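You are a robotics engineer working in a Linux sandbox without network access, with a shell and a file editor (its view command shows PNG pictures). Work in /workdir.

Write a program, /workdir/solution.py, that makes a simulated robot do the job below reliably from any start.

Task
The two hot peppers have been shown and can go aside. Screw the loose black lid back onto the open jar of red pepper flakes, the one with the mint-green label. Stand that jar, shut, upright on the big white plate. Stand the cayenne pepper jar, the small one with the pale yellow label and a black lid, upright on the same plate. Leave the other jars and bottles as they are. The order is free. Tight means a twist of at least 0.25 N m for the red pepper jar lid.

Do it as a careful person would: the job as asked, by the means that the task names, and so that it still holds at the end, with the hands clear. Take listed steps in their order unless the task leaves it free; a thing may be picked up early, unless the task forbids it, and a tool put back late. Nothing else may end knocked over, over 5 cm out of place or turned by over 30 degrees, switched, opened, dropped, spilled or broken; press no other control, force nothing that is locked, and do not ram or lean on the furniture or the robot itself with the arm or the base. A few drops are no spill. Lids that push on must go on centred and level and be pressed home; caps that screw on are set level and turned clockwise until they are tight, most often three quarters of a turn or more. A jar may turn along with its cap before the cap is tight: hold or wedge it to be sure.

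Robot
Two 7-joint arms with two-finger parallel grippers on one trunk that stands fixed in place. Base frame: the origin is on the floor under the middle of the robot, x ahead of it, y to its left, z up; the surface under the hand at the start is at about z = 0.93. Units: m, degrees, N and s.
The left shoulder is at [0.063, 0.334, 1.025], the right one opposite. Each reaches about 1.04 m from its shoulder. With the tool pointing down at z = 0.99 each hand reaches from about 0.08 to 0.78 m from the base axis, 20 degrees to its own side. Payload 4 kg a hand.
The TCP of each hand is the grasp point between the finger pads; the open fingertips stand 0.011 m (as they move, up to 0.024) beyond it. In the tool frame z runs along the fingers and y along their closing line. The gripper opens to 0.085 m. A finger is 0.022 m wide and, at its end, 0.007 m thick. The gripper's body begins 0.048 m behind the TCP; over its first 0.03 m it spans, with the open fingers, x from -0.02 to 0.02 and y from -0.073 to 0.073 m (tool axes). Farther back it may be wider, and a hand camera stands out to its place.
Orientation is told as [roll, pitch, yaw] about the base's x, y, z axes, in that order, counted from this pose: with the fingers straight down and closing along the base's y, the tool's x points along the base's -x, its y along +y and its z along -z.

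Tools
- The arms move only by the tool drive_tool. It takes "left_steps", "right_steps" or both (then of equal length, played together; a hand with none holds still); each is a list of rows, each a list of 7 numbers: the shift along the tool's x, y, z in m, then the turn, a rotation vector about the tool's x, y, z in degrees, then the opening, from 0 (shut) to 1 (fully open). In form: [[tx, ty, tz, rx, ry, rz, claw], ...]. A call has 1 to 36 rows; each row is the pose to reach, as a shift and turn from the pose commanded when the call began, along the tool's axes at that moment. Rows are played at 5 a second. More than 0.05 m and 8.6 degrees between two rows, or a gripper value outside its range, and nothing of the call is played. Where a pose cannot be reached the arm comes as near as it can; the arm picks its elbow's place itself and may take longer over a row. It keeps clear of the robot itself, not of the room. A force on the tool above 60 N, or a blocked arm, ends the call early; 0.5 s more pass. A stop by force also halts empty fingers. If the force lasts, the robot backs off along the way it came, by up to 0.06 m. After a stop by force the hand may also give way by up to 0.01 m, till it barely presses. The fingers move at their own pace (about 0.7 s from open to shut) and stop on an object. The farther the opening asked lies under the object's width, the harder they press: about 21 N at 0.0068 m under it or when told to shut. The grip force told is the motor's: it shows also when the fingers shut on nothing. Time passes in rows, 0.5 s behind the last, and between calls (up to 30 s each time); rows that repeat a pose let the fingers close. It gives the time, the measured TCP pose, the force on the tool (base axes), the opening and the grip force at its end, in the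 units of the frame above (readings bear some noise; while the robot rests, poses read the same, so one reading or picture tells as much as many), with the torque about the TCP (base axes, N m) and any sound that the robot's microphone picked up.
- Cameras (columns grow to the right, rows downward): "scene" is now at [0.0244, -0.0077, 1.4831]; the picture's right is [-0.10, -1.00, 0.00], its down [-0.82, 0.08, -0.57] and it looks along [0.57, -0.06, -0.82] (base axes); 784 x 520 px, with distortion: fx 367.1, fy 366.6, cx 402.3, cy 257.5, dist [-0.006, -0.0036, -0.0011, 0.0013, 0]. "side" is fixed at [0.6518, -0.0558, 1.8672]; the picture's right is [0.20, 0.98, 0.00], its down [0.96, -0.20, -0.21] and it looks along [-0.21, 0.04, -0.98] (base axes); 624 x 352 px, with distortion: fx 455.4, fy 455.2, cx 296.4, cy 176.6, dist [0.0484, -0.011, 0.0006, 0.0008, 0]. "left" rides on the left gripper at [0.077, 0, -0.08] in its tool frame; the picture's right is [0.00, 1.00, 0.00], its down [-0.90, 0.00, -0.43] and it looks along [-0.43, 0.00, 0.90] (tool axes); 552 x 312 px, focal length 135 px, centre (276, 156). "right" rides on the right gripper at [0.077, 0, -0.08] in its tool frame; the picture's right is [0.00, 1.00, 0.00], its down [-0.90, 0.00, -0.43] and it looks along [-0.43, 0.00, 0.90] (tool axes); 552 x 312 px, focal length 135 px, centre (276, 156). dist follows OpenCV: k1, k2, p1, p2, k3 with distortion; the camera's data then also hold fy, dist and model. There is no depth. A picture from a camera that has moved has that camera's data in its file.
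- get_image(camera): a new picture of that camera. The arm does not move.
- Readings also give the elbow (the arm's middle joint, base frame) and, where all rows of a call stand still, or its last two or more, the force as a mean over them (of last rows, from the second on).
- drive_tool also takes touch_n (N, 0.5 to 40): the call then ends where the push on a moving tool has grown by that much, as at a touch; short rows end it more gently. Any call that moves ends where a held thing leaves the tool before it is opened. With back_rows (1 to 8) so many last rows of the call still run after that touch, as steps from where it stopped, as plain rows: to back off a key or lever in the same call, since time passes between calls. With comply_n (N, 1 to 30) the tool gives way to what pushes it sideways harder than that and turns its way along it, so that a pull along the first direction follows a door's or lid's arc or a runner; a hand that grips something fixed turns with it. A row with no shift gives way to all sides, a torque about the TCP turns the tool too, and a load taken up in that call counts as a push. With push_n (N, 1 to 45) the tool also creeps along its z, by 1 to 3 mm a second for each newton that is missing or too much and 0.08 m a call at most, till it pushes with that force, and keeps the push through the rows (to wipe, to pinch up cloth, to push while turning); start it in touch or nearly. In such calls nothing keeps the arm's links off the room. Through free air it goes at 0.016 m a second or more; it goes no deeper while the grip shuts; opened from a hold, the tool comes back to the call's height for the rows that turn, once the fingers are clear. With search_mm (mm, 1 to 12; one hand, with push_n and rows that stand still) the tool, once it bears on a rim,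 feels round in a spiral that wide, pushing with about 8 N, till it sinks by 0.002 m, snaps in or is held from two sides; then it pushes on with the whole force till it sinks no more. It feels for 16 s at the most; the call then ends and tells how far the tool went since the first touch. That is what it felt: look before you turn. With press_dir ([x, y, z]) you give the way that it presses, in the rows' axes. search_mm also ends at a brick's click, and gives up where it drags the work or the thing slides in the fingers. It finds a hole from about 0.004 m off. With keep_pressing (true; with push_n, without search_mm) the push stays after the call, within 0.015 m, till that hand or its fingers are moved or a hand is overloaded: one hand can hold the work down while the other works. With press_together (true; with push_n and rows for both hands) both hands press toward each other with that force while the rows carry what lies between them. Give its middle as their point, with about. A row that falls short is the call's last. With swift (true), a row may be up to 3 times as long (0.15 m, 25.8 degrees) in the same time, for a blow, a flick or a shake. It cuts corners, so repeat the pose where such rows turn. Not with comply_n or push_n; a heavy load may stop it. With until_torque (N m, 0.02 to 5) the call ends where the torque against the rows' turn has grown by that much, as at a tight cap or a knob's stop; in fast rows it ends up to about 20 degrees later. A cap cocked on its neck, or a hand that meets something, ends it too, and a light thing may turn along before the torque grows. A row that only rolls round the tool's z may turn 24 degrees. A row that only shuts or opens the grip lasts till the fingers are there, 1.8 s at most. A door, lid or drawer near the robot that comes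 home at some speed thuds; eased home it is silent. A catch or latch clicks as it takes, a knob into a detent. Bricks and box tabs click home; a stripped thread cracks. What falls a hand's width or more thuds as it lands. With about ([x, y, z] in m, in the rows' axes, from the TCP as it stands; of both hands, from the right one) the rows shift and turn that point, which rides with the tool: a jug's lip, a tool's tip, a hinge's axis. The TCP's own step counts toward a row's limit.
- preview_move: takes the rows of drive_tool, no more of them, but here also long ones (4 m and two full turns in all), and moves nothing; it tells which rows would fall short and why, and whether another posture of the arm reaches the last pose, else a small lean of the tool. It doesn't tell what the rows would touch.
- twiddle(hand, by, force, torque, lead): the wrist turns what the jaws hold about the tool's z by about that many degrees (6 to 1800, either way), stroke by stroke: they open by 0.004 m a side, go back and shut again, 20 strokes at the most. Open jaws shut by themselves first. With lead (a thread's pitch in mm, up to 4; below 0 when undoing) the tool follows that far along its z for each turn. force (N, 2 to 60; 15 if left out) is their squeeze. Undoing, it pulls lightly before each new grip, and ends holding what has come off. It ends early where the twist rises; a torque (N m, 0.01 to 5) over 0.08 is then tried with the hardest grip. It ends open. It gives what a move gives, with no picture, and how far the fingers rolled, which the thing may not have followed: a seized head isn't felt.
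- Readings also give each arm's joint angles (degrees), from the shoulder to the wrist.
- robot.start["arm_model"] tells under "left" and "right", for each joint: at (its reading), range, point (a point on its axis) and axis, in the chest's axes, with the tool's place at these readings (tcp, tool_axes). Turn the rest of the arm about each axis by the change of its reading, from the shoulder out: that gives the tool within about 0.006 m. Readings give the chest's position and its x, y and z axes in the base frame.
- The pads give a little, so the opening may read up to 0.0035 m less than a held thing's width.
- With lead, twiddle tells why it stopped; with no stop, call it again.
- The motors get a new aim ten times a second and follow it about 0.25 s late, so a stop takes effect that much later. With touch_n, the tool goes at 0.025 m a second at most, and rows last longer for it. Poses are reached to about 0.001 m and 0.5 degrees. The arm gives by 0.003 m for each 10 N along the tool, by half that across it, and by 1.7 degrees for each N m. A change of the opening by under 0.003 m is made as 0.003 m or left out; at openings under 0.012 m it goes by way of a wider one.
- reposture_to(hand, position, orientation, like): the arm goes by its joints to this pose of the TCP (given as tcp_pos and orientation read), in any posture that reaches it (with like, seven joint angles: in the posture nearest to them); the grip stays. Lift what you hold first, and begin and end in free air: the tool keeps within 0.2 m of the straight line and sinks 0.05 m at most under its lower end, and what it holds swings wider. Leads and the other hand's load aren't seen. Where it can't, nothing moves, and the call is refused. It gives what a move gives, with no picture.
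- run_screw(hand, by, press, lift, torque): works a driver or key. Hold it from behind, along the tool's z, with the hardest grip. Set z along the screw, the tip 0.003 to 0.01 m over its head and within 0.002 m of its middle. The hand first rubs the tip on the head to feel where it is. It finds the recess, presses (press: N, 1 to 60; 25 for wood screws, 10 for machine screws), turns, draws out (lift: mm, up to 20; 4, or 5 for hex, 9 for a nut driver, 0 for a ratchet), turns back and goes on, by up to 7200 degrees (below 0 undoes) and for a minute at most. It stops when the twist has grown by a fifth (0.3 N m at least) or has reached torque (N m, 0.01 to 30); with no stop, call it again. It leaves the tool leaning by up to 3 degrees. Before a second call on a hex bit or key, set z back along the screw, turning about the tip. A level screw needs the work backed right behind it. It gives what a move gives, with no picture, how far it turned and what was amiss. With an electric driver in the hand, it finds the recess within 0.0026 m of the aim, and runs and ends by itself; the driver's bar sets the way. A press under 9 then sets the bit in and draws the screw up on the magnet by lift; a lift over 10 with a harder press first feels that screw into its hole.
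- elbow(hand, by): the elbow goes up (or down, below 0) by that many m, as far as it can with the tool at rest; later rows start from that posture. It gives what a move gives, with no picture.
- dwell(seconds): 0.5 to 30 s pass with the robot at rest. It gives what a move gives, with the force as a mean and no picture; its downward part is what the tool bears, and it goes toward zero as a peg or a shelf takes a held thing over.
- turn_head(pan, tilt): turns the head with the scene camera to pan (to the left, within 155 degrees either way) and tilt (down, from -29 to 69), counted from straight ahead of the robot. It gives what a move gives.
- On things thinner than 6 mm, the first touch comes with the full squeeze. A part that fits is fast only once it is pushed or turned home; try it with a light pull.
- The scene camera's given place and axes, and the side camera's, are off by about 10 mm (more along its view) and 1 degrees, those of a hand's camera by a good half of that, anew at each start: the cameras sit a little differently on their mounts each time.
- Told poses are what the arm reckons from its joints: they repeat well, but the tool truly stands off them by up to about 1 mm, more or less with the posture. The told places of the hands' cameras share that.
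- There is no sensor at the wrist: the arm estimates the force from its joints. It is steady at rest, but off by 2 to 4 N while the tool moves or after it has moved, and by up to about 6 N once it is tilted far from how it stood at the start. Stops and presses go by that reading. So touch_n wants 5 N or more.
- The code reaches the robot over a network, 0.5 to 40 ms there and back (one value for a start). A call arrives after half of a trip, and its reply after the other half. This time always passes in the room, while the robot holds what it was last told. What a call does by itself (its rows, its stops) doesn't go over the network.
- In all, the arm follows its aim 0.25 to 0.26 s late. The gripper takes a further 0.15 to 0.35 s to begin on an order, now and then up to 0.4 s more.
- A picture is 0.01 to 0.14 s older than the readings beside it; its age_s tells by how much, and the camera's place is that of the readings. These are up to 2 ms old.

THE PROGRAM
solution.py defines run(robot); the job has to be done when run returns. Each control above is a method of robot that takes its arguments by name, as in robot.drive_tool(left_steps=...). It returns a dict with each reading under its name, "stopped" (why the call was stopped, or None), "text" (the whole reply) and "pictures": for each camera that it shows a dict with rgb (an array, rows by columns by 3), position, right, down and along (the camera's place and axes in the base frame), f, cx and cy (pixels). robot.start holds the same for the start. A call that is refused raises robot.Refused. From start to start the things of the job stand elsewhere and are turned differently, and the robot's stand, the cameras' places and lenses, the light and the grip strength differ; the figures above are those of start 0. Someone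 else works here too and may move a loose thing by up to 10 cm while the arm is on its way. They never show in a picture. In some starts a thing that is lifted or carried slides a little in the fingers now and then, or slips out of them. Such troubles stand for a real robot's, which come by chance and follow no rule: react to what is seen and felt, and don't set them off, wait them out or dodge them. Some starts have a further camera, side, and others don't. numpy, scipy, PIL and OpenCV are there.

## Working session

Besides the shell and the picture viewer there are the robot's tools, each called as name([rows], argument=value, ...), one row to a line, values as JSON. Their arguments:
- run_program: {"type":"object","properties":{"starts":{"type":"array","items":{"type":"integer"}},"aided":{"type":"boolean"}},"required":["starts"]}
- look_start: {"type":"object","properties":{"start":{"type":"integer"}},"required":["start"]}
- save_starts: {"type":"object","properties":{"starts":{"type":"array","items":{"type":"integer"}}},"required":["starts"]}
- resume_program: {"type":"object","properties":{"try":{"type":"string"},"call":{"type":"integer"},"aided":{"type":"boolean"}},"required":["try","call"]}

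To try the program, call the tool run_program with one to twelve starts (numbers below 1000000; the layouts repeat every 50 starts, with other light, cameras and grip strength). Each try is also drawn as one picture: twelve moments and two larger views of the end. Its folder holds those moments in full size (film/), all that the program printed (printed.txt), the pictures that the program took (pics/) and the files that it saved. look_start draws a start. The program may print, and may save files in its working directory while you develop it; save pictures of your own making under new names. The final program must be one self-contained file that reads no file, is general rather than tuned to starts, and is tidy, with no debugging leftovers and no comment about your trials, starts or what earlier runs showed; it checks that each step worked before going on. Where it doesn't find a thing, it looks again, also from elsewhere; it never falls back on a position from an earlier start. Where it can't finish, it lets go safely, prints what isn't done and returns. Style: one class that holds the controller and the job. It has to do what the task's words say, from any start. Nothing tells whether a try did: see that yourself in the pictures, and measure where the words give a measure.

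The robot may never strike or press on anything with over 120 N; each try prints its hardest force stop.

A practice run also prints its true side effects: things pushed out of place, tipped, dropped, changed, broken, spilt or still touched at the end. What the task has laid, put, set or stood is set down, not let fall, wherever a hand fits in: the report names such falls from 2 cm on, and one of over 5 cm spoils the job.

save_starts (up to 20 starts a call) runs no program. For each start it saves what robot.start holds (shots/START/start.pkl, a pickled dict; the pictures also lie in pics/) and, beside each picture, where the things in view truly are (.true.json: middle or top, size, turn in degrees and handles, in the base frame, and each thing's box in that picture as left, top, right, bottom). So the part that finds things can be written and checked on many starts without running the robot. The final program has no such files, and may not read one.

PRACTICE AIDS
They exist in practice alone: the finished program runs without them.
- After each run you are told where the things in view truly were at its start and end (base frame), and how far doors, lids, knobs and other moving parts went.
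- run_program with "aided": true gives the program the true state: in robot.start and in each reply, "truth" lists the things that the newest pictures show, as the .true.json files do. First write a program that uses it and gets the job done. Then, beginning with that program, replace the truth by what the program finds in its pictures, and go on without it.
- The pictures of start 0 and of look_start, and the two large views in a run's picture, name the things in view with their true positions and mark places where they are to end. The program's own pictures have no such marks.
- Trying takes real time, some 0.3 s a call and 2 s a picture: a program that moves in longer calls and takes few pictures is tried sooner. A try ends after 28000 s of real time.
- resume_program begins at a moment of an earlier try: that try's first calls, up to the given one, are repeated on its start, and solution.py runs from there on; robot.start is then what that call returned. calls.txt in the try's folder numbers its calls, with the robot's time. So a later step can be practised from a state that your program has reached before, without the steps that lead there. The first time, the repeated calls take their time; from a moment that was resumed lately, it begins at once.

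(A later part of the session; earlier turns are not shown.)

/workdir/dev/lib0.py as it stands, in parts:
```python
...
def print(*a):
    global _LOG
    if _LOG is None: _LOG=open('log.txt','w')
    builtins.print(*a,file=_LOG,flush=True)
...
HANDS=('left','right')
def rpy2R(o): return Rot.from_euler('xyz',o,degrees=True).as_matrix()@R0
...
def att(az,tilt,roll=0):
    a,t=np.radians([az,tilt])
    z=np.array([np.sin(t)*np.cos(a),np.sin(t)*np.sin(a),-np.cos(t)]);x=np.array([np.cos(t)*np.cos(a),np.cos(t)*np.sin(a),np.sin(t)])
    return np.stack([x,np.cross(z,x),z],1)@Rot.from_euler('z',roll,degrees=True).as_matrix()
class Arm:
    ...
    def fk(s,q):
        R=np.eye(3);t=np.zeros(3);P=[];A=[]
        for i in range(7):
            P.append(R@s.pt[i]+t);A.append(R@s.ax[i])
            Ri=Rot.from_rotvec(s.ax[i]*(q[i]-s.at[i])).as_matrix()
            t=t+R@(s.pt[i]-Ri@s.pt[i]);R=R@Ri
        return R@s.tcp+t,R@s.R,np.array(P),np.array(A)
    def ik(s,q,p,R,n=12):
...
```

run_program(starts=[4,13,31,54,63,81,104,113], aided=true)

```text
start 4: the program ran to its end; ended at 57 s after 55 calls; force stops 0; side effects: none; picture: runs/010_start4/film.png
truly, at the start (base frame, m): red pepper jar middle [0.666, -0.019, 0.982], turned 64.0 degrees; dinner plate middle [0.417, -0.254, 0.942], turned 13.0 degrees; cayenne pepper jar middle [0.61, 0.26, 0.982], turned 136.0 degrees; red pepper jar lid middle [0.55, 0.13, 0.938], turned -90.0 degrees; cayenne pepper jar lid middle [0.61, 0.26, 1.029], turned 136.0 degrees; seasoned salt jar cap middle [0.657, -0.165, 0.998], turned -88.0 degrees; seasoned salt jar middle [0.657, -0.165, 0.965], turned -88.0 degrees; dijon mustard bottle cap middle [0.728, -0.166, 1.045], turned -89.0 degrees; cajun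 seasoning jar lid middle [0.728, -0.101, 1.027], turned -90.0 degrees; stone ground mustard bottle cap middle [0.726, -0.24, 1.086], turned -92.0 degrees; cajun seasoning jar middle [0.728, -0.101, 0.98], turned -90.0 degrees; dijon mustard bottle middle [0.728, -0.166, 0.991], turned -89.0 degrees; stone ground mustard bottle middle [0.726, -0.24, 1.011], turned -92.0 degrees; curry powder jar lid middle [0.735, -0.305, 1.036], turned -92.0 degrees; balsamic vinegar bottle cap middle [0.786, -0.005, 1.187], turned -93.0 degrees
truly, at the end (base frame, m): red pepper jar middle [0.45, 0.2, 0.982], turned 64.0 degrees; dinner plate middle [0.417, -0.254, 0.942], turned 13.0 degrees; cayenne pepper jar middle [0.38, 0.3, 0.982], turned 136.0 degrees; cayenne pepper jar lid middle [0.38, 0.3, 1.029], turned 136.0 degrees; red pepper jar lid middle [0.359, 0.419, 0.938], turned -90.0 degrees; butter block middle [0.751, 0.209, 0.986], turned -91.0 degrees; stone ground mustard bottle cap middle [0.726, -0.24, 1.086], turned -92.0 degrees; butter block middle [0.749, 0.208, 0.949], turned -89.0 degrees; curry powder jar lid middle [0.735, -0.305, 1.036], turned -92.0 degrees; seasoned salt jar cap middle [0.657, -0.165, 0.998], turned -88.0 degrees; tallow jar lid middle [0.797, 0.136, 1.045], turned -77.0 degrees; white wine vinegar bottle cap middle [0.791, 0.059, 1.188], turned -85.0 degrees; stone ground mustard bottle middle [0.726, -0.24, 1.011], turned -92.0 degrees; tallow jar middle [0.797, 0.136, 0.989], turned -77.0 degrees; white wine vinegar bottle middle [0.791, 0.059, 1.062], turned -85.0 degrees; seasoned salt jar middle [0.657, -0.165, 0.965], turned -88.0 degrees

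start 13: the program ran to its end; ended at 57 s after 55 calls; force stops 0; side effects: none; picture: runs/010_start13/film.png
truly, at the start (base frame, m): red pepper jar middle [0.654, -0.005, 0.982], turned -34.0 degrees; dinner plate middle [0.348, 0.064, 0.942], turned 88.0 degrees; cayenne pepper jar middle [0.585, 0.293, 0.982], turned 163.0 degrees; cayenne pepper jar lid middle [0.585, 0.293, 1.029], turned 163.0 degrees; red pepper jar lid middle [0.55, 0.13, 0.938], turned -90.0 degrees; butter block middle [0.751, 0.209, 0.986], turned -91.0 degrees; butter block middle [0.749, 0.208, 0.949], turned -89.0 degrees; ramekin middle [0.62, -0.9, 0.953], turned -90.0 degrees; tallow jar lid middle [0.797, 0.136, 1.045], turned -77.0 degrees; curry powder jar lid middle [0.735, -0.305, 1.036], turned -92.0 degrees; white wine vinegar bottle cap middle [0.791, 0.059, 1.188], turned -85.0 degrees; tallow jar middle [0.797, 0.136, 0.989], turned -77.0 degrees; curry powder jar middle [0.735, -0.305, 0.985], turned -92.0 degrees; white wine vinegar bottle middle [0.791, 0.059, 1.062], turned -85.0 degrees; balsamic vinegar bottle cap middle [0.786, -0.005, 1.187], turned -93.0 degrees; stone ground mustard bottle cap middle [0.726, -0.24, 1.086], turned -92.0 degrees
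truly, at the end (base frame, m): red pepper jar middle [0.45, 0.199, 0.982], turned -34.0 degrees; dinner plate middle [0.348, 0.064, 0.942], turned 88.0 degrees; cayenne pepper jar middle [0.38, 0.299, 0.982], turned 163.0 degrees; cayenne pepper jar lid middle [0.38, 0.299, 1.029], turned 163.0 degrees; red pepper jar lid middle [0.36, 0.42, 0.938], turned -90.0 degrees; butter block middle [0.751, 0.209, 0.986], turned -91.0 degrees; butter block middle [0.749, 0.208, 0.949], turned -89.0 degrees; tallow jar lid middle [0.797, 0.136, 1.045], turned -77.0 degrees; curry powder jar lid middle [0.735, -0.305, 1.036], turned -92.0 degrees; white wine vinegar bottle cap middle [0.791, 0.059, 1.188], turned -85.0 degrees; tallow jar middle [0.797, 0.136, 0.989], turned -77.0 degrees; white wine vinegar bottle middle [0.791, 0.059, 1.062], turned -85.0 degrees; stone ground mustard bottle cap middle [0.726, -0.24, 1.086], turned -92.0 degrees; curry powder jar middle [0.735, -0.305, 0.985], turned -92.0 degrees; balsamic vinegar bottle cap middle [0.786, -0.005, 1.187], turned -93.0 degrees; balsamic vinegar bottle middle [0.786, -0.005, 1.062], turned -93.0 degrees

start 31: the program ran to its end; ended at 58 s after 55 calls; force stops 0; side effects: none; picture: runs/010_start31/film.png
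truly, at the start (base frame, m): red pepper jar middle [0.627, -0.028, 0.982], turned -37.0 degrees; dinner plate middle [0.39, -0.374, 0.942], turned -93.0 degrees; cayenne pepper jar middle [0.566, 0.28, 0.982], turned -49.0 degrees; seasoned salt jar cap middle [0.657, -0.165, 0.998], turned -88.0 degrees; seasoned salt jar middle [0.657, -0.165, 0.965], turned -88.0 degrees; cayenne pepper jar lid middle [0.566, 0.28, 1.029], turned -49.0 degrees; red pepper jar lid middle [0.55, 0.13, 0.938], turned -90.0 degrees; dijon mustard bottle cap middle [0.728, -0.165, 1.045], turned -89.0 degrees; stone ground mustard bottle cap middle [0.727, -0.24, 1.086], turned -92.0 degrees; cajun seasoning jar lid middle [0.728, -0.1, 1.027], turned -90.0 degrees; dijon mustard bottle middle [0.728, -0.165, 0.991], turned -89.0 degrees; stone ground mustard bottle middle [0.727, -0.24, 1.011], turned -92.0 degrees; cajun seasoning jar middle [0.728, -0.1, 0.98], turned -90.0 degrees; curry powder jar lid middle [0.735, -0.304, 1.036], turned -92.0 degrees; curry powder jar middle [0.735, -0.304, 0.985], turned -92.0 degrees; balsamic vinegar bottle cap middle [0.786, -0.004, 1.187], turned -93.0 degrees
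truly, at the end (base frame, m): red pepper jar middle [0.45, 0.2, 0.982], turned -37.0 degrees; dinner plate middle [0.39, -0.374, 0.942], turned -93.0 degrees; cayenne pepper jar middle [0.381, 0.3, 0.982], turned -49.0 degrees; cayenne pepper jar lid middle [0.381, 0.3, 1.029], turned -49.0 degrees; red pepper jar lid middle [0.36, 0.42, 0.938], turned -90.0 degrees; butter block middle [0.751, 0.209, 0.986], turned -91.0 degrees; stone ground mustard bottle cap middle [0.727, -0.24, 1.086], turned -92.0 degrees; butter block middle [0.749, 0.208, 0.949], turned -89.0 degrees; curry powder jar lid middle [0.735, -0.304, 1.036], turned -92.0 degrees; tallow jar lid middle [0.797, 0.136, 1.045], turned -77.0 degrees; seasoned salt jar cap middle [0.657, -0.165, 0.998], turned -88.0 degrees; white wine vinegar bottle cap middle [0.791, 0.059, 1.188], turned -85.0 degrees; tallow jar middle [0.797, 0.136, 0.989], turned -77.0 degrees; stone ground mustard bottle middle [0.727, -0.24, 1.011], turned -92.0 degrees; white wine vinegar bottle middle [0.791, 0.059, 1.062], turned -85.0 degrees; seasoned salt jar middle [0.657, -0.165, 0.965], turned -88.0 degrees

start 54: the program ran to its end; ended at 56 s after 56 calls; force stops 0; side effects: red pepper tipped; something was spilt; picture: runs/010_start54/film.png
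truly, at the start (base frame, m): red pepper jar middle [0.666, -0.019, 0.982], turned 64.0 degrees; dinner plate middle [0.417, -0.254, 0.942], turned 13.0 degrees; cayenne pepper jar middle [0.61, 0.26, 0.982], turned 136.0 degrees; cayenne pepper jar lid middle [0.61, 0.26, 1.029], turned 136.0 degrees; red pepper jar lid middle [0.55, 0.13, 0.938], turned -90.0 degrees; seasoned salt jar cap middle [0.657, -0.165, 0.998], turned -88.0 degrees; seasoned salt jar middle [0.657, -0.165, 0.965], turned -88.0 degrees; stone ground mustard bottle cap middle [0.726, -0.24, 1.086], turned -92.0 degrees; dijon mustard bottle cap middle [0.728, -0.166, 1.045], turned -89.0 degrees; cajun seasoning jar lid middle [0.728, -0.101, 1.027], turned -90.0 degrees; stone ground mustard bottle middle [0.726, -0.24, 1.011], turned -92.0 degrees; dijon mustard bottle middle [0.728, -0.166, 0.991], turned -89.0 degrees; curry powder jar lid middle [0.735, -0.305, 1.036], turned -92.0 degrees; cajun seasoning jar middle [0.728, -0.101, 0.98], turned -90.0 degrees; butter block middle [0.751, 0.209, 0.986], turned -91.0 degrees; curry powder jar middle [0.735, -0.305, 0.985], turned -92.0 degrees
truly, at the end (base frame, m): red pepper jar middle [0.618, 0.059, 0.954], turned 46.0 degrees; dinner plate middle [0.417, -0.254, 0.942], turned 13.0 degrees; cayenne pepper jar middle [0.38, 0.299, 0.982], turned 136.0 degrees; white wine vinegar bottle cap middle [0.791, 0.059, 1.188], turned -85.0 degrees; balsamic vinegar bottle cap middle [0.786, -0.005, 1.187], turned -93.0 degrees; balsamic vinegar bottle middle [0.786, -0.005, 1.062], turned -93.0 degrees; tallow jar lid middle [0.797, 0.136, 1.045], turned -77.0 degrees; white wine vinegar bottle middle [0.791, 0.059, 1.062], turned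 -85.0 degrees; cajun seasoning jar lid middle [0.728, -0.101, 1.027], turned -90.0 degrees; butter block middle [0.751, 0.209, 0.986], turned -91.0 degrees; tallow jar middle [0.797, 0.136, 0.989], turned -77.0 degrees; seasoned salt jar cap middle [0.657, -0.165, 0.998], turned -88.0 degrees; cajun seasoning jar middle [0.728, -0.101, 0.98], turned -90.0 degrees; dijon mustard bottle cap middle [0.728, -0.166, 1.045], turned -89.0 degrees; butter block middle [0.749, 0.208, 0.949], turned -89.0 degrees; seasoned salt jar middle [0.657, -0.165, 0.965], turned -88.0 degrees

start 63: the program ran to its end; ended at 56 s after 56 calls; force stops 0; side effects: none; picture: runs/010_start63/film.png
truly, at the start (base frame, m): red pepper jar middle [0.654, -0.005, 0.982], turned -34.0 degrees; dinner plate middle [0.348, 0.064, 0.942], turned 88.0 degrees; cayenne pepper jar middle [0.585, 0.293, 0.982], turned 163.0 degrees; cayenne pepper jar lid middle [0.585, 0.293, 1.029], turned 163.0 degrees; red pepper jar lid middle [0.55, 0.13, 0.938], turned -90.0 degrees; ramekin middle [0.62, -0.9, 0.953], turned -90.0 degrees; curry powder jar lid middle [0.735, -0.305, 1.036], turned -92.0 degrees; butter block middle [0.751, 0.209, 0.986], turned -91.0 degrees; curry powder jar middle [0.735, -0.305, 0.985], turned -92.0 degrees; butter block middle [0.749, 0.208, 0.949], turned -89.0 degrees; stone ground mustard bottle cap middle [0.726, -0.24, 1.086], turned -92.0 degrees
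truly, at the end (base frame, m): red pepper jar middle [0.45, 0.201, 0.982], turned -33.0 degrees; dinner plate middle [0.348, 0.064, 0.942], turned 88.0 degrees; cayenne pepper jar middle [0.382, 0.302, 0.982], turned 163.0 degrees; cayenne pepper jar lid middle [0.382, 0.302, 1.029], turned 163.0 degrees; butter block middle [0.751, 0.209, 0.986], turned -91.0 degrees; red pepper jar lid middle [0.353, 0.474, 0.938], turned 130.0 degrees; butter block middle [0.749, 0.208, 0.949], turned -89.0 degrees; tallow jar lid middle [0.797, 0.136, 1.045], turned -77.0 degrees; curry powder jar lid middle [0.735, -0.305, 1.036], turned -92.0 degrees; white wine vinegar bottle cap middle [0.791, 0.059, 1.188], turned -85.0 degrees; tallow jar middle [0.797, 0.136, 0.989], turned -77.0 degrees; white wine vinegar bottle middle [0.791, 0.059, 1.062], turned -85.0 degrees; stone ground mustard bottle cap middle [0.726, -0.24, 1.086], turned -92.0 degrees; curry powder jar middle [0.735, -0.305, 0.985], turned -92.0 degrees; balsamic vinegar bottle cap middle [0.786, -0.005, 1.187], turned -93.0 degrees; balsamic vinegar bottle middle [0.786, -0.005, 1.062], turned -93.0 degrees

start 81: the program ran to its end; ended at 55 s after 55 calls; force stops 0; side effects: none; picture: runs/010_start81/film.png
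truly, at the start (base frame, m): red pepper jar middle [0.627, -0.028, 0.982], turned -38.0 degrees; dinner plate middle [0.39, -0.374, 0.942], turned -93.0 degrees; cayenne pepper jar middle [0.566, 0.28, 0.982], turned -49.0 degrees; cayenne pepper jar lid middle [0.566, 0.28, 1.029], turned -49.0 degrees; red pepper jar lid middle [0.55, 0.13, 0.938], turned -90.0 degrees; seasoned salt jar cap middle [0.657, -0.165, 0.998], turned -88.0 degrees; seasoned salt jar middle [0.657, -0.165, 0.965], turned -88.0 degrees; stone ground mustard bottle cap middle [0.726, -0.24, 1.086], turned -92.0 degrees; dijon mustard bottle cap middle [0.728, -0.166, 1.045], turned -89.0 degrees; cajun seasoning jar lid middle [0.728, -0.101, 1.027], turned -90.0 degrees; stone ground mustard bottle middle [0.726, -0.24, 1.011], turned -92.0 degrees; dijon mustard bottle middle [0.728, -0.166, 0.991], turned -89.0 degrees; cajun seasoning jar middle [0.728, -0.101, 0.98], turned -90.0 degrees; curry powder jar lid middle [0.735, -0.305, 1.036], turned -92.0 degrees; butter block middle [0.751, 0.209, 0.986], turned -91.0 degrees; curry powder jar middle [0.735, -0.305, 0.985], turned -92.0 degrees
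truly, at the end (base frame, m): red pepper jar middle [0.45, 0.2, 0.982], turned -37.0 degrees; dinner plate middle [0.39, -0.374, 0.942], turned -93.0 degrees; cayenne pepper jar middle [0.379, 0.301, 0.982], turned -49.0 degrees; cayenne pepper jar lid middle [0.379, 0.301, 1.029], turned -49.0 degrees; red pepper jar lid middle [0.36, 0.419, 0.938], turned -90.0 degrees; butter block middle [0.751, 0.209, 0.986], turned -91.0 degrees; stone ground mustard bottle cap middle [0.726, -0.24, 1.086], turned -92.0 degrees; butter block middle [0.749, 0.208, 0.949], turned -89.0 degrees; curry powder jar lid middle [0.735, -0.305, 1.036], turned -92.0 degrees; seasoned salt jar cap middle [0.657, -0.165, 0.998], turned -88.0 degrees; tallow jar lid middle [0.797, 0.136, 1.045], turned -77.0 degrees; white wine vinegar bottle cap middle [0.791, 0.059, 1.188], turned -85.0 degrees; stone ground mustard bottle middle [0.726, -0.24, 1.011], turned -92.0 degrees; tallow jar middle [0.797, 0.136, 0.989], turned -77.0 degrees; white wine vinegar bottle middle [0.791, 0.059, 1.062], turned -85.0 degrees; seasoned salt jar middle [0.657, -0.165, 0.965], turned -88.0 degrees

start 104: the program ran to its end; ended at 60 s after 56 calls; force stops 0; side effects: none; picture: runs/010_start104/film.png
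truly, at the start (base frame, m): red pepper jar middle [0.666, -0.019, 0.982], turned 64.0 degrees; dinner plate middle [0.417, -0.254, 0.942], turned 13.0 degrees; cayenne pepper jar middle [0.61, 0.26, 0.982], turned 136.0 degrees; red pepper jar lid middle [0.55, 0.13, 0.938], turned -90.0 degrees; cayenne pepper jar lid middle [0.61, 0.26, 1.029], turned 136.0 degrees; seasoned salt jar cap middle [0.657, -0.165, 0.998], turned -88.0 degrees; seasoned salt jar middle [0.657, -0.165, 0.965], turned -88.0 degrees; dijon mustard bottle cap middle [0.728, -0.166, 1.045], turned -89.0 degrees; stone ground mustard bottle cap middle [0.726, -0.24, 1.086], turned -92.0 degrees; cajun seasoning jar lid middle [0.728, -0.101, 1.027], turned -90.0 degrees; dijon mustard bottle middle [0.728, -0.166, 0.991], turned -89.0 degrees; stone ground mustard bottle middle [0.726, -0.24, 1.011], turned -92.0 degrees; cajun seasoning jar middle [0.728, -0.101, 0.98], turned -90.0 degrees; white wine vinegar bottle cap middle [0.791, 0.059, 1.188], turned -85.0 degrees; butter block middle [0.751, 0.209, 0.986], turned -91.0 degrees; balsamic vinegar bottle cap middle [0.786, -0.005, 1.187], turned -93.0 degrees
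truly, at the end (base frame, m): red pepper jar middle [0.452, 0.2, 0.982], turned 64.0 degrees; dinner plate middle [0.417, -0.254, 0.942], turned 13.0 degrees; cayenne pepper jar middle [0.381, 0.299, 0.982], turned 136.0 degrees; cayenne pepper jar lid middle [0.381, 0.299, 1.029], turned 136.0 degrees; butter block middle [0.751, 0.209, 0.986], turned -91.0 degrees; stone ground mustard bottle cap middle [0.726, -0.24, 1.086], turned -92.0 degrees; butter block middle [0.749, 0.208, 0.949], turned -89.0 degrees; red pepper jar lid middle [0.293, 0.452, 0.938], turned -172.0 degrees; curry powder jar lid middle [0.735, -0.305, 1.036], turned -92.0 degrees; seasoned salt jar cap middle [0.657, -0.165, 0.998], turned -88.0 degrees; tallow jar lid middle [0.797, 0.136, 1.045], turned -77.0 degrees; white wine vinegar bottle cap middle [0.791, 0.059, 1.188], turned -85.0 degrees; stone ground mustard bottle middle [0.726, -0.24, 1.011], turned -92.0 degrees; tallow jar middle [0.797, 0.136, 0.989], turned -77.0 degrees; white wine vinegar bottle middle [0.791, 0.059, 1.062], turned -85.0 degrees; seasoned salt jar middle [0.657, -0.165, 0.965], turned -88.0 degrees

start 113: the program ran to its end; ended at 56 s after 54 calls; force stops 0; side effects: red pepper jar was let fall 2 cm into its place; picture: runs/010_start113/film.png
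truly, at the start (base frame, m): red pepper jar middle [0.654, -0.005, 0.982], turned -34.0 degrees; dinner plate middle [0.348, 0.064, 0.942], turned 88.0 degrees; cayenne pepper jar middle [0.585, 0.293, 0.982], turned 163.0 degrees; cayenne pepper jar lid middle [0.585, 0.293, 1.029], turned 163.0 degrees; seasoned salt jar cap middle [0.657, -0.165, 0.998], turned -88.0 degrees; red pepper jar lid middle [0.55, 0.13, 0.938], turned -90.0 degrees; seasoned salt jar middle [0.657, -0.165, 0.965], turned -88.0 degrees; cajun seasoning jar lid middle [0.728, -0.101, 1.027], turned -90.0 degrees; dijon mustard bottle cap middle [0.728, -0.166, 1.045], turned -89.0 degrees; stone ground mustard bottle cap middle [0.726, -0.24, 1.086], turned -92.0 degrees; cajun seasoning jar middle [0.728, -0.101, 0.98], turned -90.0 degrees; dijon mustard bottle middle [0.728, -0.166, 0.991], turned -89.0 degrees; stone ground mustard bottle middle [0.726, -0.24, 1.011], turned -92.0 degrees; balsamic vinegar bottle cap middle [0.786, -0.005, 1.187], turned -93.0 degrees; balsamic vinegar bottle middle [0.786, -0.005, 1.062], turned -93.0 degrees
truly, at the end (base frame, m): red pepper jar middle [0.655, -0.003, 0.982], turned -26.0 degrees; dinner plate middle [0.348, 0.064, 0.942], turned 88.0 degrees; cayenne pepper jar middle [0.367, 0.304, 0.982], turned 161.0 degrees; balsamic vinegar bottle cap middle [0.786, -0.005, 1.187], turned -93.0 degrees; white wine vinegar bottle cap middle [0.791, 0.059, 1.188], turned -85.0 degrees; cajun seasoning jar lid middle [0.728, -0.101, 1.027], turned -90.0 degrees; balsamic vinegar bottle middle [0.786, -0.005, 1.062], turned -93.0 degrees; white wine vinegar bottle middle [0.791, 0.059, 1.062], turned -85.0 degrees; dijon mustard bottle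 cap middle [0.728, -0.166, 1.045], turned -89.0 degrees; tallow jar lid middle [0.797, 0.136, 1.045], turned -77.0 degrees; cajun seasoning jar middle [0.728, -0.101, 0.98], turned -90.0 degrees; seasoned salt jar cap middle [0.657, -0.165, 0.998], turned -88.0 degrees; oregano jar lid middle [0.822, -0.118, 1.027], turned -76.0 degrees; stone ground mustard bottle cap middle [0.726, -0.24, 1.086], turned -92.0 degrees; dijon mustard bottle middle [0.728, -0.166, 0.991], turned -89.0 degrees; seasoned salt jar middle [0.657, -0.165, 0.965], turned -88.0 degrees
```

```bash
cd /workdir
for s in 54 63 104 113; do echo == $s; grep -v -E 'pre |near ' runs/010_start$s/log.txt | sed 's/truth//; s/red pepper//; s/ pepper//' | cut -c1-230 | sed 's/  */ /g; s/\["stopped.*//' | awk '/!/{p=NR} {a[NR]=$0} END{for(i=1;i<=NR;i++) if(i>=p-3 && i<=p+3) print a[i]}'; grep -c '!' runs/010_start$s/log.txt; done; echo; grep -v -E 'pre |near ' runs/010_start113/log.txt | sed 's/truth//; s/red pepper//; s/ pepper//; s/  */ /g'| cut -c1-150 | head -13
```

```text
== 54
 grip jar ([0.666, -0.019, 0.982], 64.0, 0) [0.6664, -0.019, 1.0043] 0.0468 26.8 46.6
 carry jar ([0.666, -0.019, 0.993], 64.0, 0) [0.666, -0.0182, 1.0159] 0.0468 26.8 47.5
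 carry jar ([0.674, -0.022, 0.984], 64.0, 8) [0.6667, -0.0187, 1.055] 0.0415 12.8 48.6
 ! 50.2 stopped in row 6 (left hand): the held thing left the tool; the commanded pose is now the measured one ['stopped in row 6 (left hand): the held thing left the tool; the commanded pose is now the measured one']
 carry jar ([0.618, 0.059, 0.954], 46.0, 90) [0.5774, 0.07, 1.0533] 0.024 1.9 50.2
 after jar ([0.618, 0.059, 0.954], 46.0, 90) [0.5774, 0.0701, 1.0532] 0.0 21.9 51.8
 end jar ([0.618, 0.059, 0.954], 46.0, 90) [0.5778, 0.0703, 1.1737] 0.0804 0.0 55.6
1
== 63
 grip jar lid ([0.551, 0.13, 0.938], -90.0, 0) [0.551, 0.1304, 0.9547] 0.0483 26.7 11.2
 carry jar lid ([0.551, 0.13, 0.95], -90.0, 0) [0.551, 0.1303, 0.9669] 0.0483 26.6 12.0
 carry jar lid ([0.551, 0.13, 1.079], -90.0, 0) [0.5504, 0.1305, 1.0954] 0.0483 27.0 13.9
 ! 17.5 stopped in row 14 (left hand): the held thing left the tool; the commanded pose is now the measured one ['stopped in row 14 (left hand): the held thing left the tool; the commanded pose is now the measured one']
 carry jar lid ([0.353, 0.474, 0.938], 130.0, 179) [0.3599, 0.42, 1.0939] 0.036 1.5 17.5
 after jar lid ([0.353, 0.474, 0.938], 130.0, 180) [0.36, 0.4201, 1.0938] 0.0 20.9 19.1
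 end jar lid ([0.353, 0.474, 0.938], 130.0, 180) [0.3603, 0.4194, 1.2533] 0.0805 0.1 23.3
2
== 104
 grip jar lid ([0.55, 0.13, 0.938], -90.0, 0) [0.5504, 0.1303, 0.9542] 0.0484 26.9 13.0
 carry jar lid ([0.55, 0.13, 0.95], -90.0, 0) [0.5503, 0.1304, 0.9663] 0.0484 25.7 13.8
 carry jar lid ([0.55, 0.129, 1.078], -90.0, 0) [0.5497, 0.1298, 1.0942] 0.0484 26.5 15.6
 ! 18.9 stopped in row 14 (left hand): the held thing left the tool; the commanded pose is now the measured one ['heard: thud', 'stopped in row 14 (left hand): the held thing left the tool; the commanded pose is now the measured
 carry jar lid ([0.293, 0.452, 0.938], -172.0, 180) [0.3625, 0.4158, 1.0938] 0.0133 1.9 18.9
 after jar lid ([0.293, 0.452, 0.938], -172.0, 180) [0.3622, 0.4162, 1.0937] 0.0 20.5 20.5
 end jar lid ([0.293, 0.452, 0.938], -172.0, 180) [0.3619, 0.4161, 1.2536] 0.08 0.1 24.5
1
== 113
 end cayenne jar ([0.367, 0.304, 0.982], 161.0, 0) [0.3796, 0.3005, 1.1242] 0.0802 0.0 39.4
 grip jar ([0.654, -0.005, 0.982], -34.0, 0) [0.6538, -0.0041, 1.0049] 0.0475 23.1 47.2
 carry jar ([0.654, -0.004, 0.992], -34.0, 0) [0.6535, -0.0035, 1.0156] 0.0475 23.3 48.0
 ! 49.9 stopped in row 2 (left hand): the held thing left the tool; the commanded pose is now the measured one ['stopped in row 2 (left hand): the held thing left the tool; the commanded pose is now the measured one']
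 carry jar ([0.653, -0.013, 0.984], -26.0, 11) [0.6551, -0.0027, 1.0635] 0.0 19.2 49.9
 after jar ([0.653, -0.013, 0.984], -26.0, 11) [0.6552, -0.0027, 1.0635] 0.0 18.6 51.4
 end jar ([0.655, -0.003, 0.982], -26.0, 0) [0.6555, -0.0039, 1.1826] 0.0806 0.1 55.9
1

 grip jar lid ([0.55, 0.13, 0.938], -90.0, 0) [0.5502, 0.1305, 0.9536] 0.0483 23.3 12.7
 carry jar lid ([0.55, 0.13, 0.951], -90.0, 0) [0.5503, 0.1306, 0.9667] 0.0483 23.6 13.4
 carry jar lid ([0.55, 0.13, 1.078], -90.0, 0) [0.5501, 0.1303, 1.094] 0.0483 23.3 15.2
 carry jar lid ([0.36, 0.42, 1.078], -90.0, 0) [0.3593, 0.4205, 1.0937] 0.0483 23.9 18.5
 carry jar lid ([0.361, 0.42, 0.938], -90.0, 0) [0.3608, 0.4201, 0.954] 0.0483 24.2 20.3
 end jar lid ([0.361, 0.42, 0.938], -90.0, 0) [0.36, 0.4197, 1.1148] 0.0806 0.1 23.7
 grip cayenne jar ([0.585, 0.293, 0.982], 164.0, 0) [0.5852, 0.2933, 1.0039] 0.0475 24.1 30.7
 carry cayenne jar ([0.584, 0.293, 0.984], 164.0, 1) [0.585, 0.2928, 1.0157] 0.0475 0.2 31.4
 carry cayenne jar ([0.582, 0.293, 1.021], 162.0, 3) [0.5849, 0.2931, 1.0535] 0.0475 23.0 32.4
 carry cayenne jar ([0.373, 0.301, 1.022], 161.0, 8) [0.3798, 0.2997, 1.0539] 0.0475 24.0 34.7
 carry cayenne jar ([0.375, 0.302, 0.984], 161.0, 8) [0.382, 0.3011, 1.0147] 0.0475 23.3 35.9
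 end cayenne jar ([0.367, 0.304, 0.982], 161.0, 0) [0.3796, 0.3005, 1.1242] 0.0802 0.0 39.4
 grip jar ([0.654, -0.005, 0.982], -34.0, 0) [0.6538, -0.0041, 1.0049] 0.0475 23.1 47.2
```

```bash
cd /workdir
grep -h -E 'pre |near |grip ' runs/010_start*/log.txt | sed 's/truth//; s/  */ /g' | awk '{print}' | python3 -c "
import sys,re
L=[l for l in sys.stdin]
for i in range(0,len(L),3):
    c=[re.search(r'\(\[(.*?)\]',l) for l in L[i:i+3]]
    c=[eval(x.group(1)) for x in c if x]
    if max(abs(a-b) for x in c for a,b in zip(x,c[0]))>0.003: print(i//9,L[i][:30],c)
"; python3 - <<'E'
import pickle,cv2,numpy as np
d=pickle.load(open('/workdir/runs/008_start8/data.pkl','rb'))
V=d['views'][4:]
print([(i,v['cam'],v['state']['time']) for i,v in enumerate(V)])
ims=[cv2.resize(V[i]['rgb'][60:300,156:396,::-1],None,fx=1.65,fy=1.65,interpolation=cv2.INTER_CUBIC) for i in (0,2,5,6,7,8,11,-2)]
cv2.imwrite('/workdir/pics/v.png',np.vstack([np.hstack(ims[i:i+4]) for i in (0,4)]))
E
```

```text
[(0, 'right', 11.0), (1, 'right', 12.3), (2, 'right', 15.4), (3, 'right', 19.7), (4, 'right', 21.6), (5, 'left', 24.4), (6, 'left', 26.8), (7, 'left', 28.9), (8, 'left', 31.8), (9, 'right', 31.8), (10, 'scene', 31.8), (11, 'left', 35.2), (12, 'right', 35.2), (13, 'left', 39.9), (14, 'left', 52.0), (15, 'left', 63.7), (16, 'scene', 63.7), (17, 'right', 63.7), (18, 'left', 68.3), (19, 'right', 68.3)]
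```

View /workdir/pics/v.png

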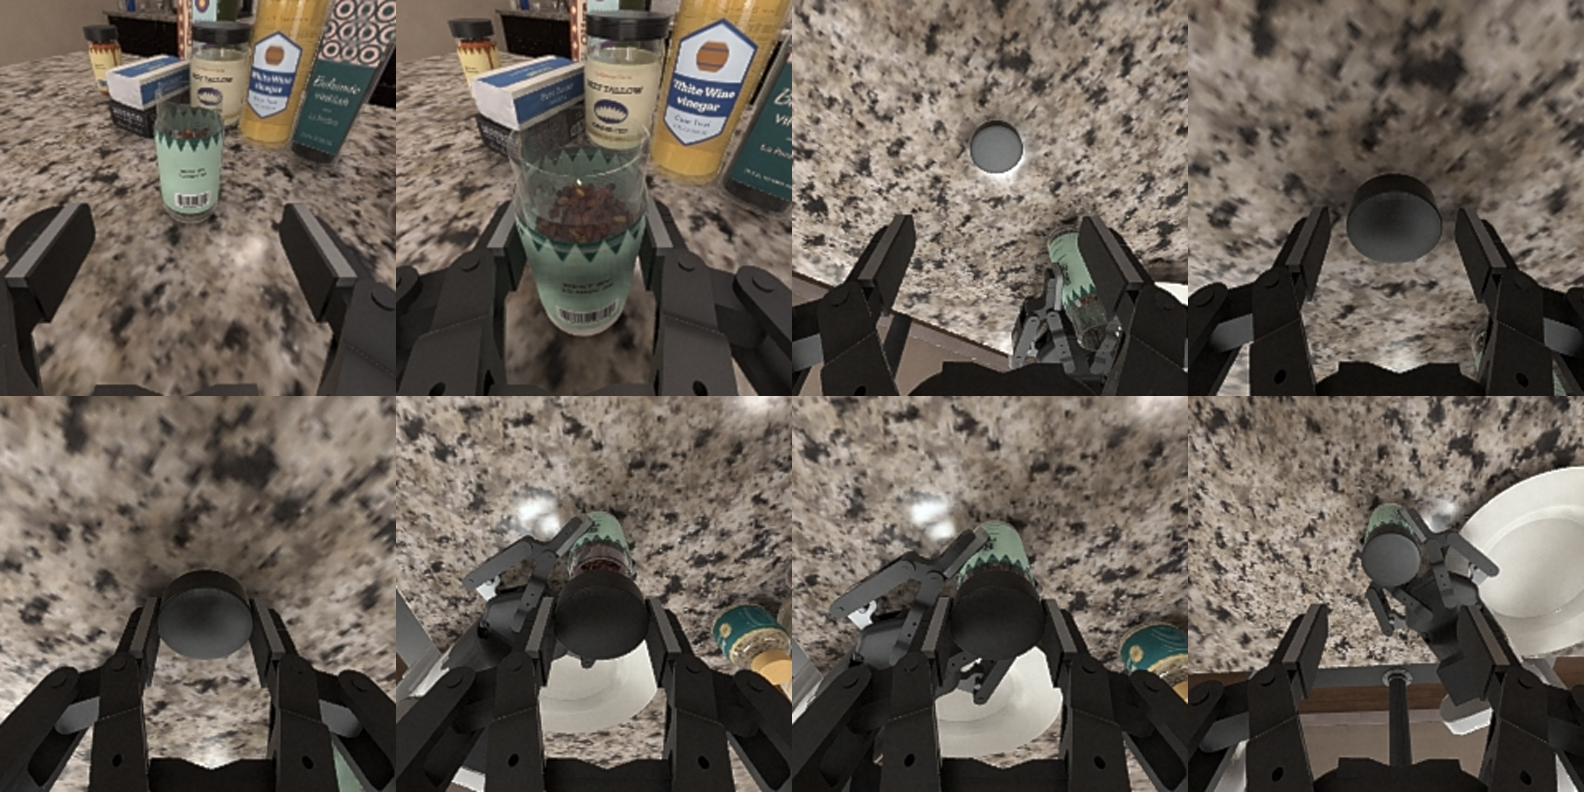

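```bash
cd /workdir
python3 - <<'E'
import sys;sys.path.insert(0,'/workdir/dev')
from lib0 import *
import builtins
for run in ('008_start8','006_start0'):
  d=pickle.load(open(f'/workdir/runs/{run}/data.pkl','rb'))
  for h in HANDS[1:]:
    A=Arm(d['start']['arm_model'][h],np.array(d['start']['chest position']))
    prev=None
    for r in d['log'][:22 if run[2]=='6' else 7]:
        q=r[h+'_joint angles']
        if prev is None or np.abs(np.array(q)-prev).max()>2:
            R=rpy2R(r[h+'_orientation']);z=R[:,2]
            builtins.print(run,h,r['time'],r[h+'_tcp_pos'],'az %.0f tilt %.0f'%(np.degrees(np.arctan2(z[1],z[0])),np.degrees(np.arccos(-z[2]))),q,r[h+'_elbow'])
        prev=np.array(q)
A=Arm(d['start']['arm_model']['right'],np.array(d['start']['chest position']));p,R,P,X=A.fk(np.zeros(7));builtins.print(R.round(2),X.round(2))
E
```

```text
008_start8 right 5.4 [0.4203, -0.3503, 1.2004] az 0 tilt 30 [-23.1, -14.7, -11.2, 97.6, -9.4, 67.5, 12.8] [-0.0409, -0.2929, 1.4321]
008_start8 right 11.0 [0.573, 0.0208, 1.0037] az 35 tilt 78 [50.3, 35.5, 22.4, 131.2, 6.2, -63.6, -14.6] [0.2221, -0.144, 1.3659]
008_start8 right 12.3 [0.6375, 0.0659, 0.987] az 35 tilt 78 [48.6, 42.2, 20.9, 116.9, 5.6, -55.9, -16.3] [0.252, -0.1199, 1.3351]
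008_start8 right 19.7 [0.4948, -0.0135, 0.9971] az 35 tilt 78 [11.4, 39.7, -35.5, 145.0, -9.5, -79.9, 22.2] [0.322, -0.284, 1.3511]
008_start8 right 21.6 [0.4958, -0.0134, 0.9887] az 35 tilt 78 [4.5, 46.4, -46.6, 144.8, -11.5, -83.1, 31.8] [0.3609, -0.3142, 1.3182]
006_start0 right 1.2 [0.3418, -0.1559, 1.2445] az 0 tilt 0 [27.1, 5.1, -5.1, 64.4, 0.5, 110.5, 148.0] [0.0961, -0.318, 1.4441]
006_start0 right 6.9 [0.4192, -0.5003, 1.3303] az -10 tilt 30 [-7.6, -4.1, 24.2, 64.5, -9.4, 91.2, 19.6] [0.032, -0.3321, 1.4449]
006_start0 right 30.6 [0.6192, -0.5, 1.321] az -17 tilt 35 [-5.5, 18.0, 21.9, 44.3, -11.1, 83.7, 5.3] [0.1911, -0.3481, 1.424]
006_start0 right 32.3 [0.819, -0.4202, 1.32] az -6 tilt 50 [-3.4, 37.8, 17.2, 21.3, -15.7, 71.8, 3.6] [0.3189, -0.3508, 1.3559]
006_start0 right 33.9 [0.859, -0.2203, 1.3221] az 8 tilt 55 [9.8, 42.7, 14.5, 15.3, -14.0, 67.5, 2.7] [0.3428, -0.287, 1.3329]
006_start0 right 36.0 [0.8383, -0.0201, 1.3206] az 22 tilt 58 [21.9, 50.4, 13.4, 2.0, -13.3, 69.5, 0.6] [0.3638, -0.2141, 1.2923]
006_start0 right 37.8 [0.6379, -0.0406, 1.321] az 27 tilt 40 [32.0, 23.4, 12.6, 39.2, -8.0, 77.6, 3.6] [0.205, -0.2458, 1.4112]
006_start0 right 40.3 [0.6601, -0.2697, 1.3207] az 6 tilt 35 [11.1, 21.4, 12.8, 38.5, -8.0, 85.6, 33.6] [0.213, -0.3051, 1.4162]
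006_start0 right 43.2 [0.4409, -0.0207, 1.32] az 40 tilt 30 [43.4, 8.0, 6.3, 54.1, -2.0, 88.3, -38.1] [0.107, -0.2932, 1.4411]
006_start0 right 46.1 [0.4206, -0.2495, 1.3207] az 13 tilt 25 [28.8, -5.2, 14.0, 65.1, 1.8, 94.9, 39.3] [0.0309, -0.3521, 1.444]
006_start0 right 48.2 [0.42, -0.4995, 1.3303] az -9 tilt 30 [13.1, -5.5, 40.7, 64.8, -5.6, 90.9, 17.0] [0.0262, -0.345, 1.4441]
[[-1.  0.  0.]
 [-0. -1.  0.]
 [ 0.  0.  1.]] [[ 0.  0.  1.]
 [-0.  1.  0.]
 [ 0. -0. -1.]
 [-0.  1. -0.]
 [-0. -0. -1.]
 [-0.  1. -0.]
 [-0. -0. -1.]]
```

```bash
cd /workdir; cat > dev/t2.py <<'E'
import sys;sys.path.insert(0,'/workdir/dev')
from lib0 import *
from builtins import print
def track(A,q,pts):
    p0,Ra=A.fk(q)[:2]
    for p1,Rb in pts:
        p1=np.array(p1);rv=Rot.from_matrix(Ra.T@Rb).as_rotvec();n=int(max(1,np.linalg.norm(p1-p0)/0.02,np.degrees(np.linalg.norm(rv))/4))
        for k in range(1,n+1): q,e=A.ik(q,p0+(p1-p0)*k/n,Ra@Rot.from_rotvec(rv*k/n).as_matrix())
        p0,Ra=p1,Rb
    return q
d=pickle.load(open(f'/workdir/runs/008_start8/data.pkl','rb'));h='right'
A=Arm(d['start']['arm_model'][h],np.array(d['start']['chest position']))
R=att(35,78);p=np.array([0.642,0.069,0.985])-0.006*R[:,2]
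q=track(A,np.radians([-23.1, -14.7, -11.2, 97.6, -9.4, 67.5, 12.8]),[(p-0.1*R[:,2]+[0,0,0.1],R),(p-0.08*R[:,2],R)]);print(np.degrees(q).round(1))
q=track(A,q,[(p,R)]);print(np.degrees(q).round(1))
q=track(A,q,[([0.4948, -0.0135, 0.9971],R)]);print(np.degrees(q).round(1))
for run in ('006_start0','006_start9'):
 d=pickle.load(open(f'/workdir/runs/{run}/data.pkl','rb'))
 for h in HANDS:
  A=Arm(d['start']['arm_model'][h],np.array(d['start']['chest position']));L=d['log'];o=[]
  for a,b in zip(L[2:],L[3:]):
    qa,qb=np.array(a[h+'_joint angles']),np.array(b[h+'_joint angles'])
    if np.abs(qa-qb).max()>2:
        q=track(A,np.radians(qa),[(b[h+'_tcp_pos'],rpy2R(b[h+'_orientation']))]);o.append(round(float(np.linalg.norm(A.fk(q)[2][3]-b[h+'_elbow'])),3))
  print(run,h,o)
E
python3 dev/t2.py
```

```text
[ 53.9  36.7  27.8 131.4   7.8 -64.6 -18.5]
[ 52.4  43.4  26.7 117.1   7.3 -56.9 -21.1]
[ 57.   35.3  27.2 145.    3.9 -77.6 -15.7]
006_start0 left [0.002, 0.002, 0.002, 0.008, 0.003, 0.001, 0.003, 0.003, 0.001]
006_start0 right [0.001, 0.001, 0.002, 0.001, 0.001, 0.001, 0.001, 0.001, 0.003]
006_start9 left [0.001, 0.001, 0.001, 0.005, 0.001, 0.0, 0.001, 0.0, 0.001]
006_start9 right [0.001, 0.001, 0.001, 0.01, 0.001, 0.003, 0.001, 0.004, 0.004]
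```

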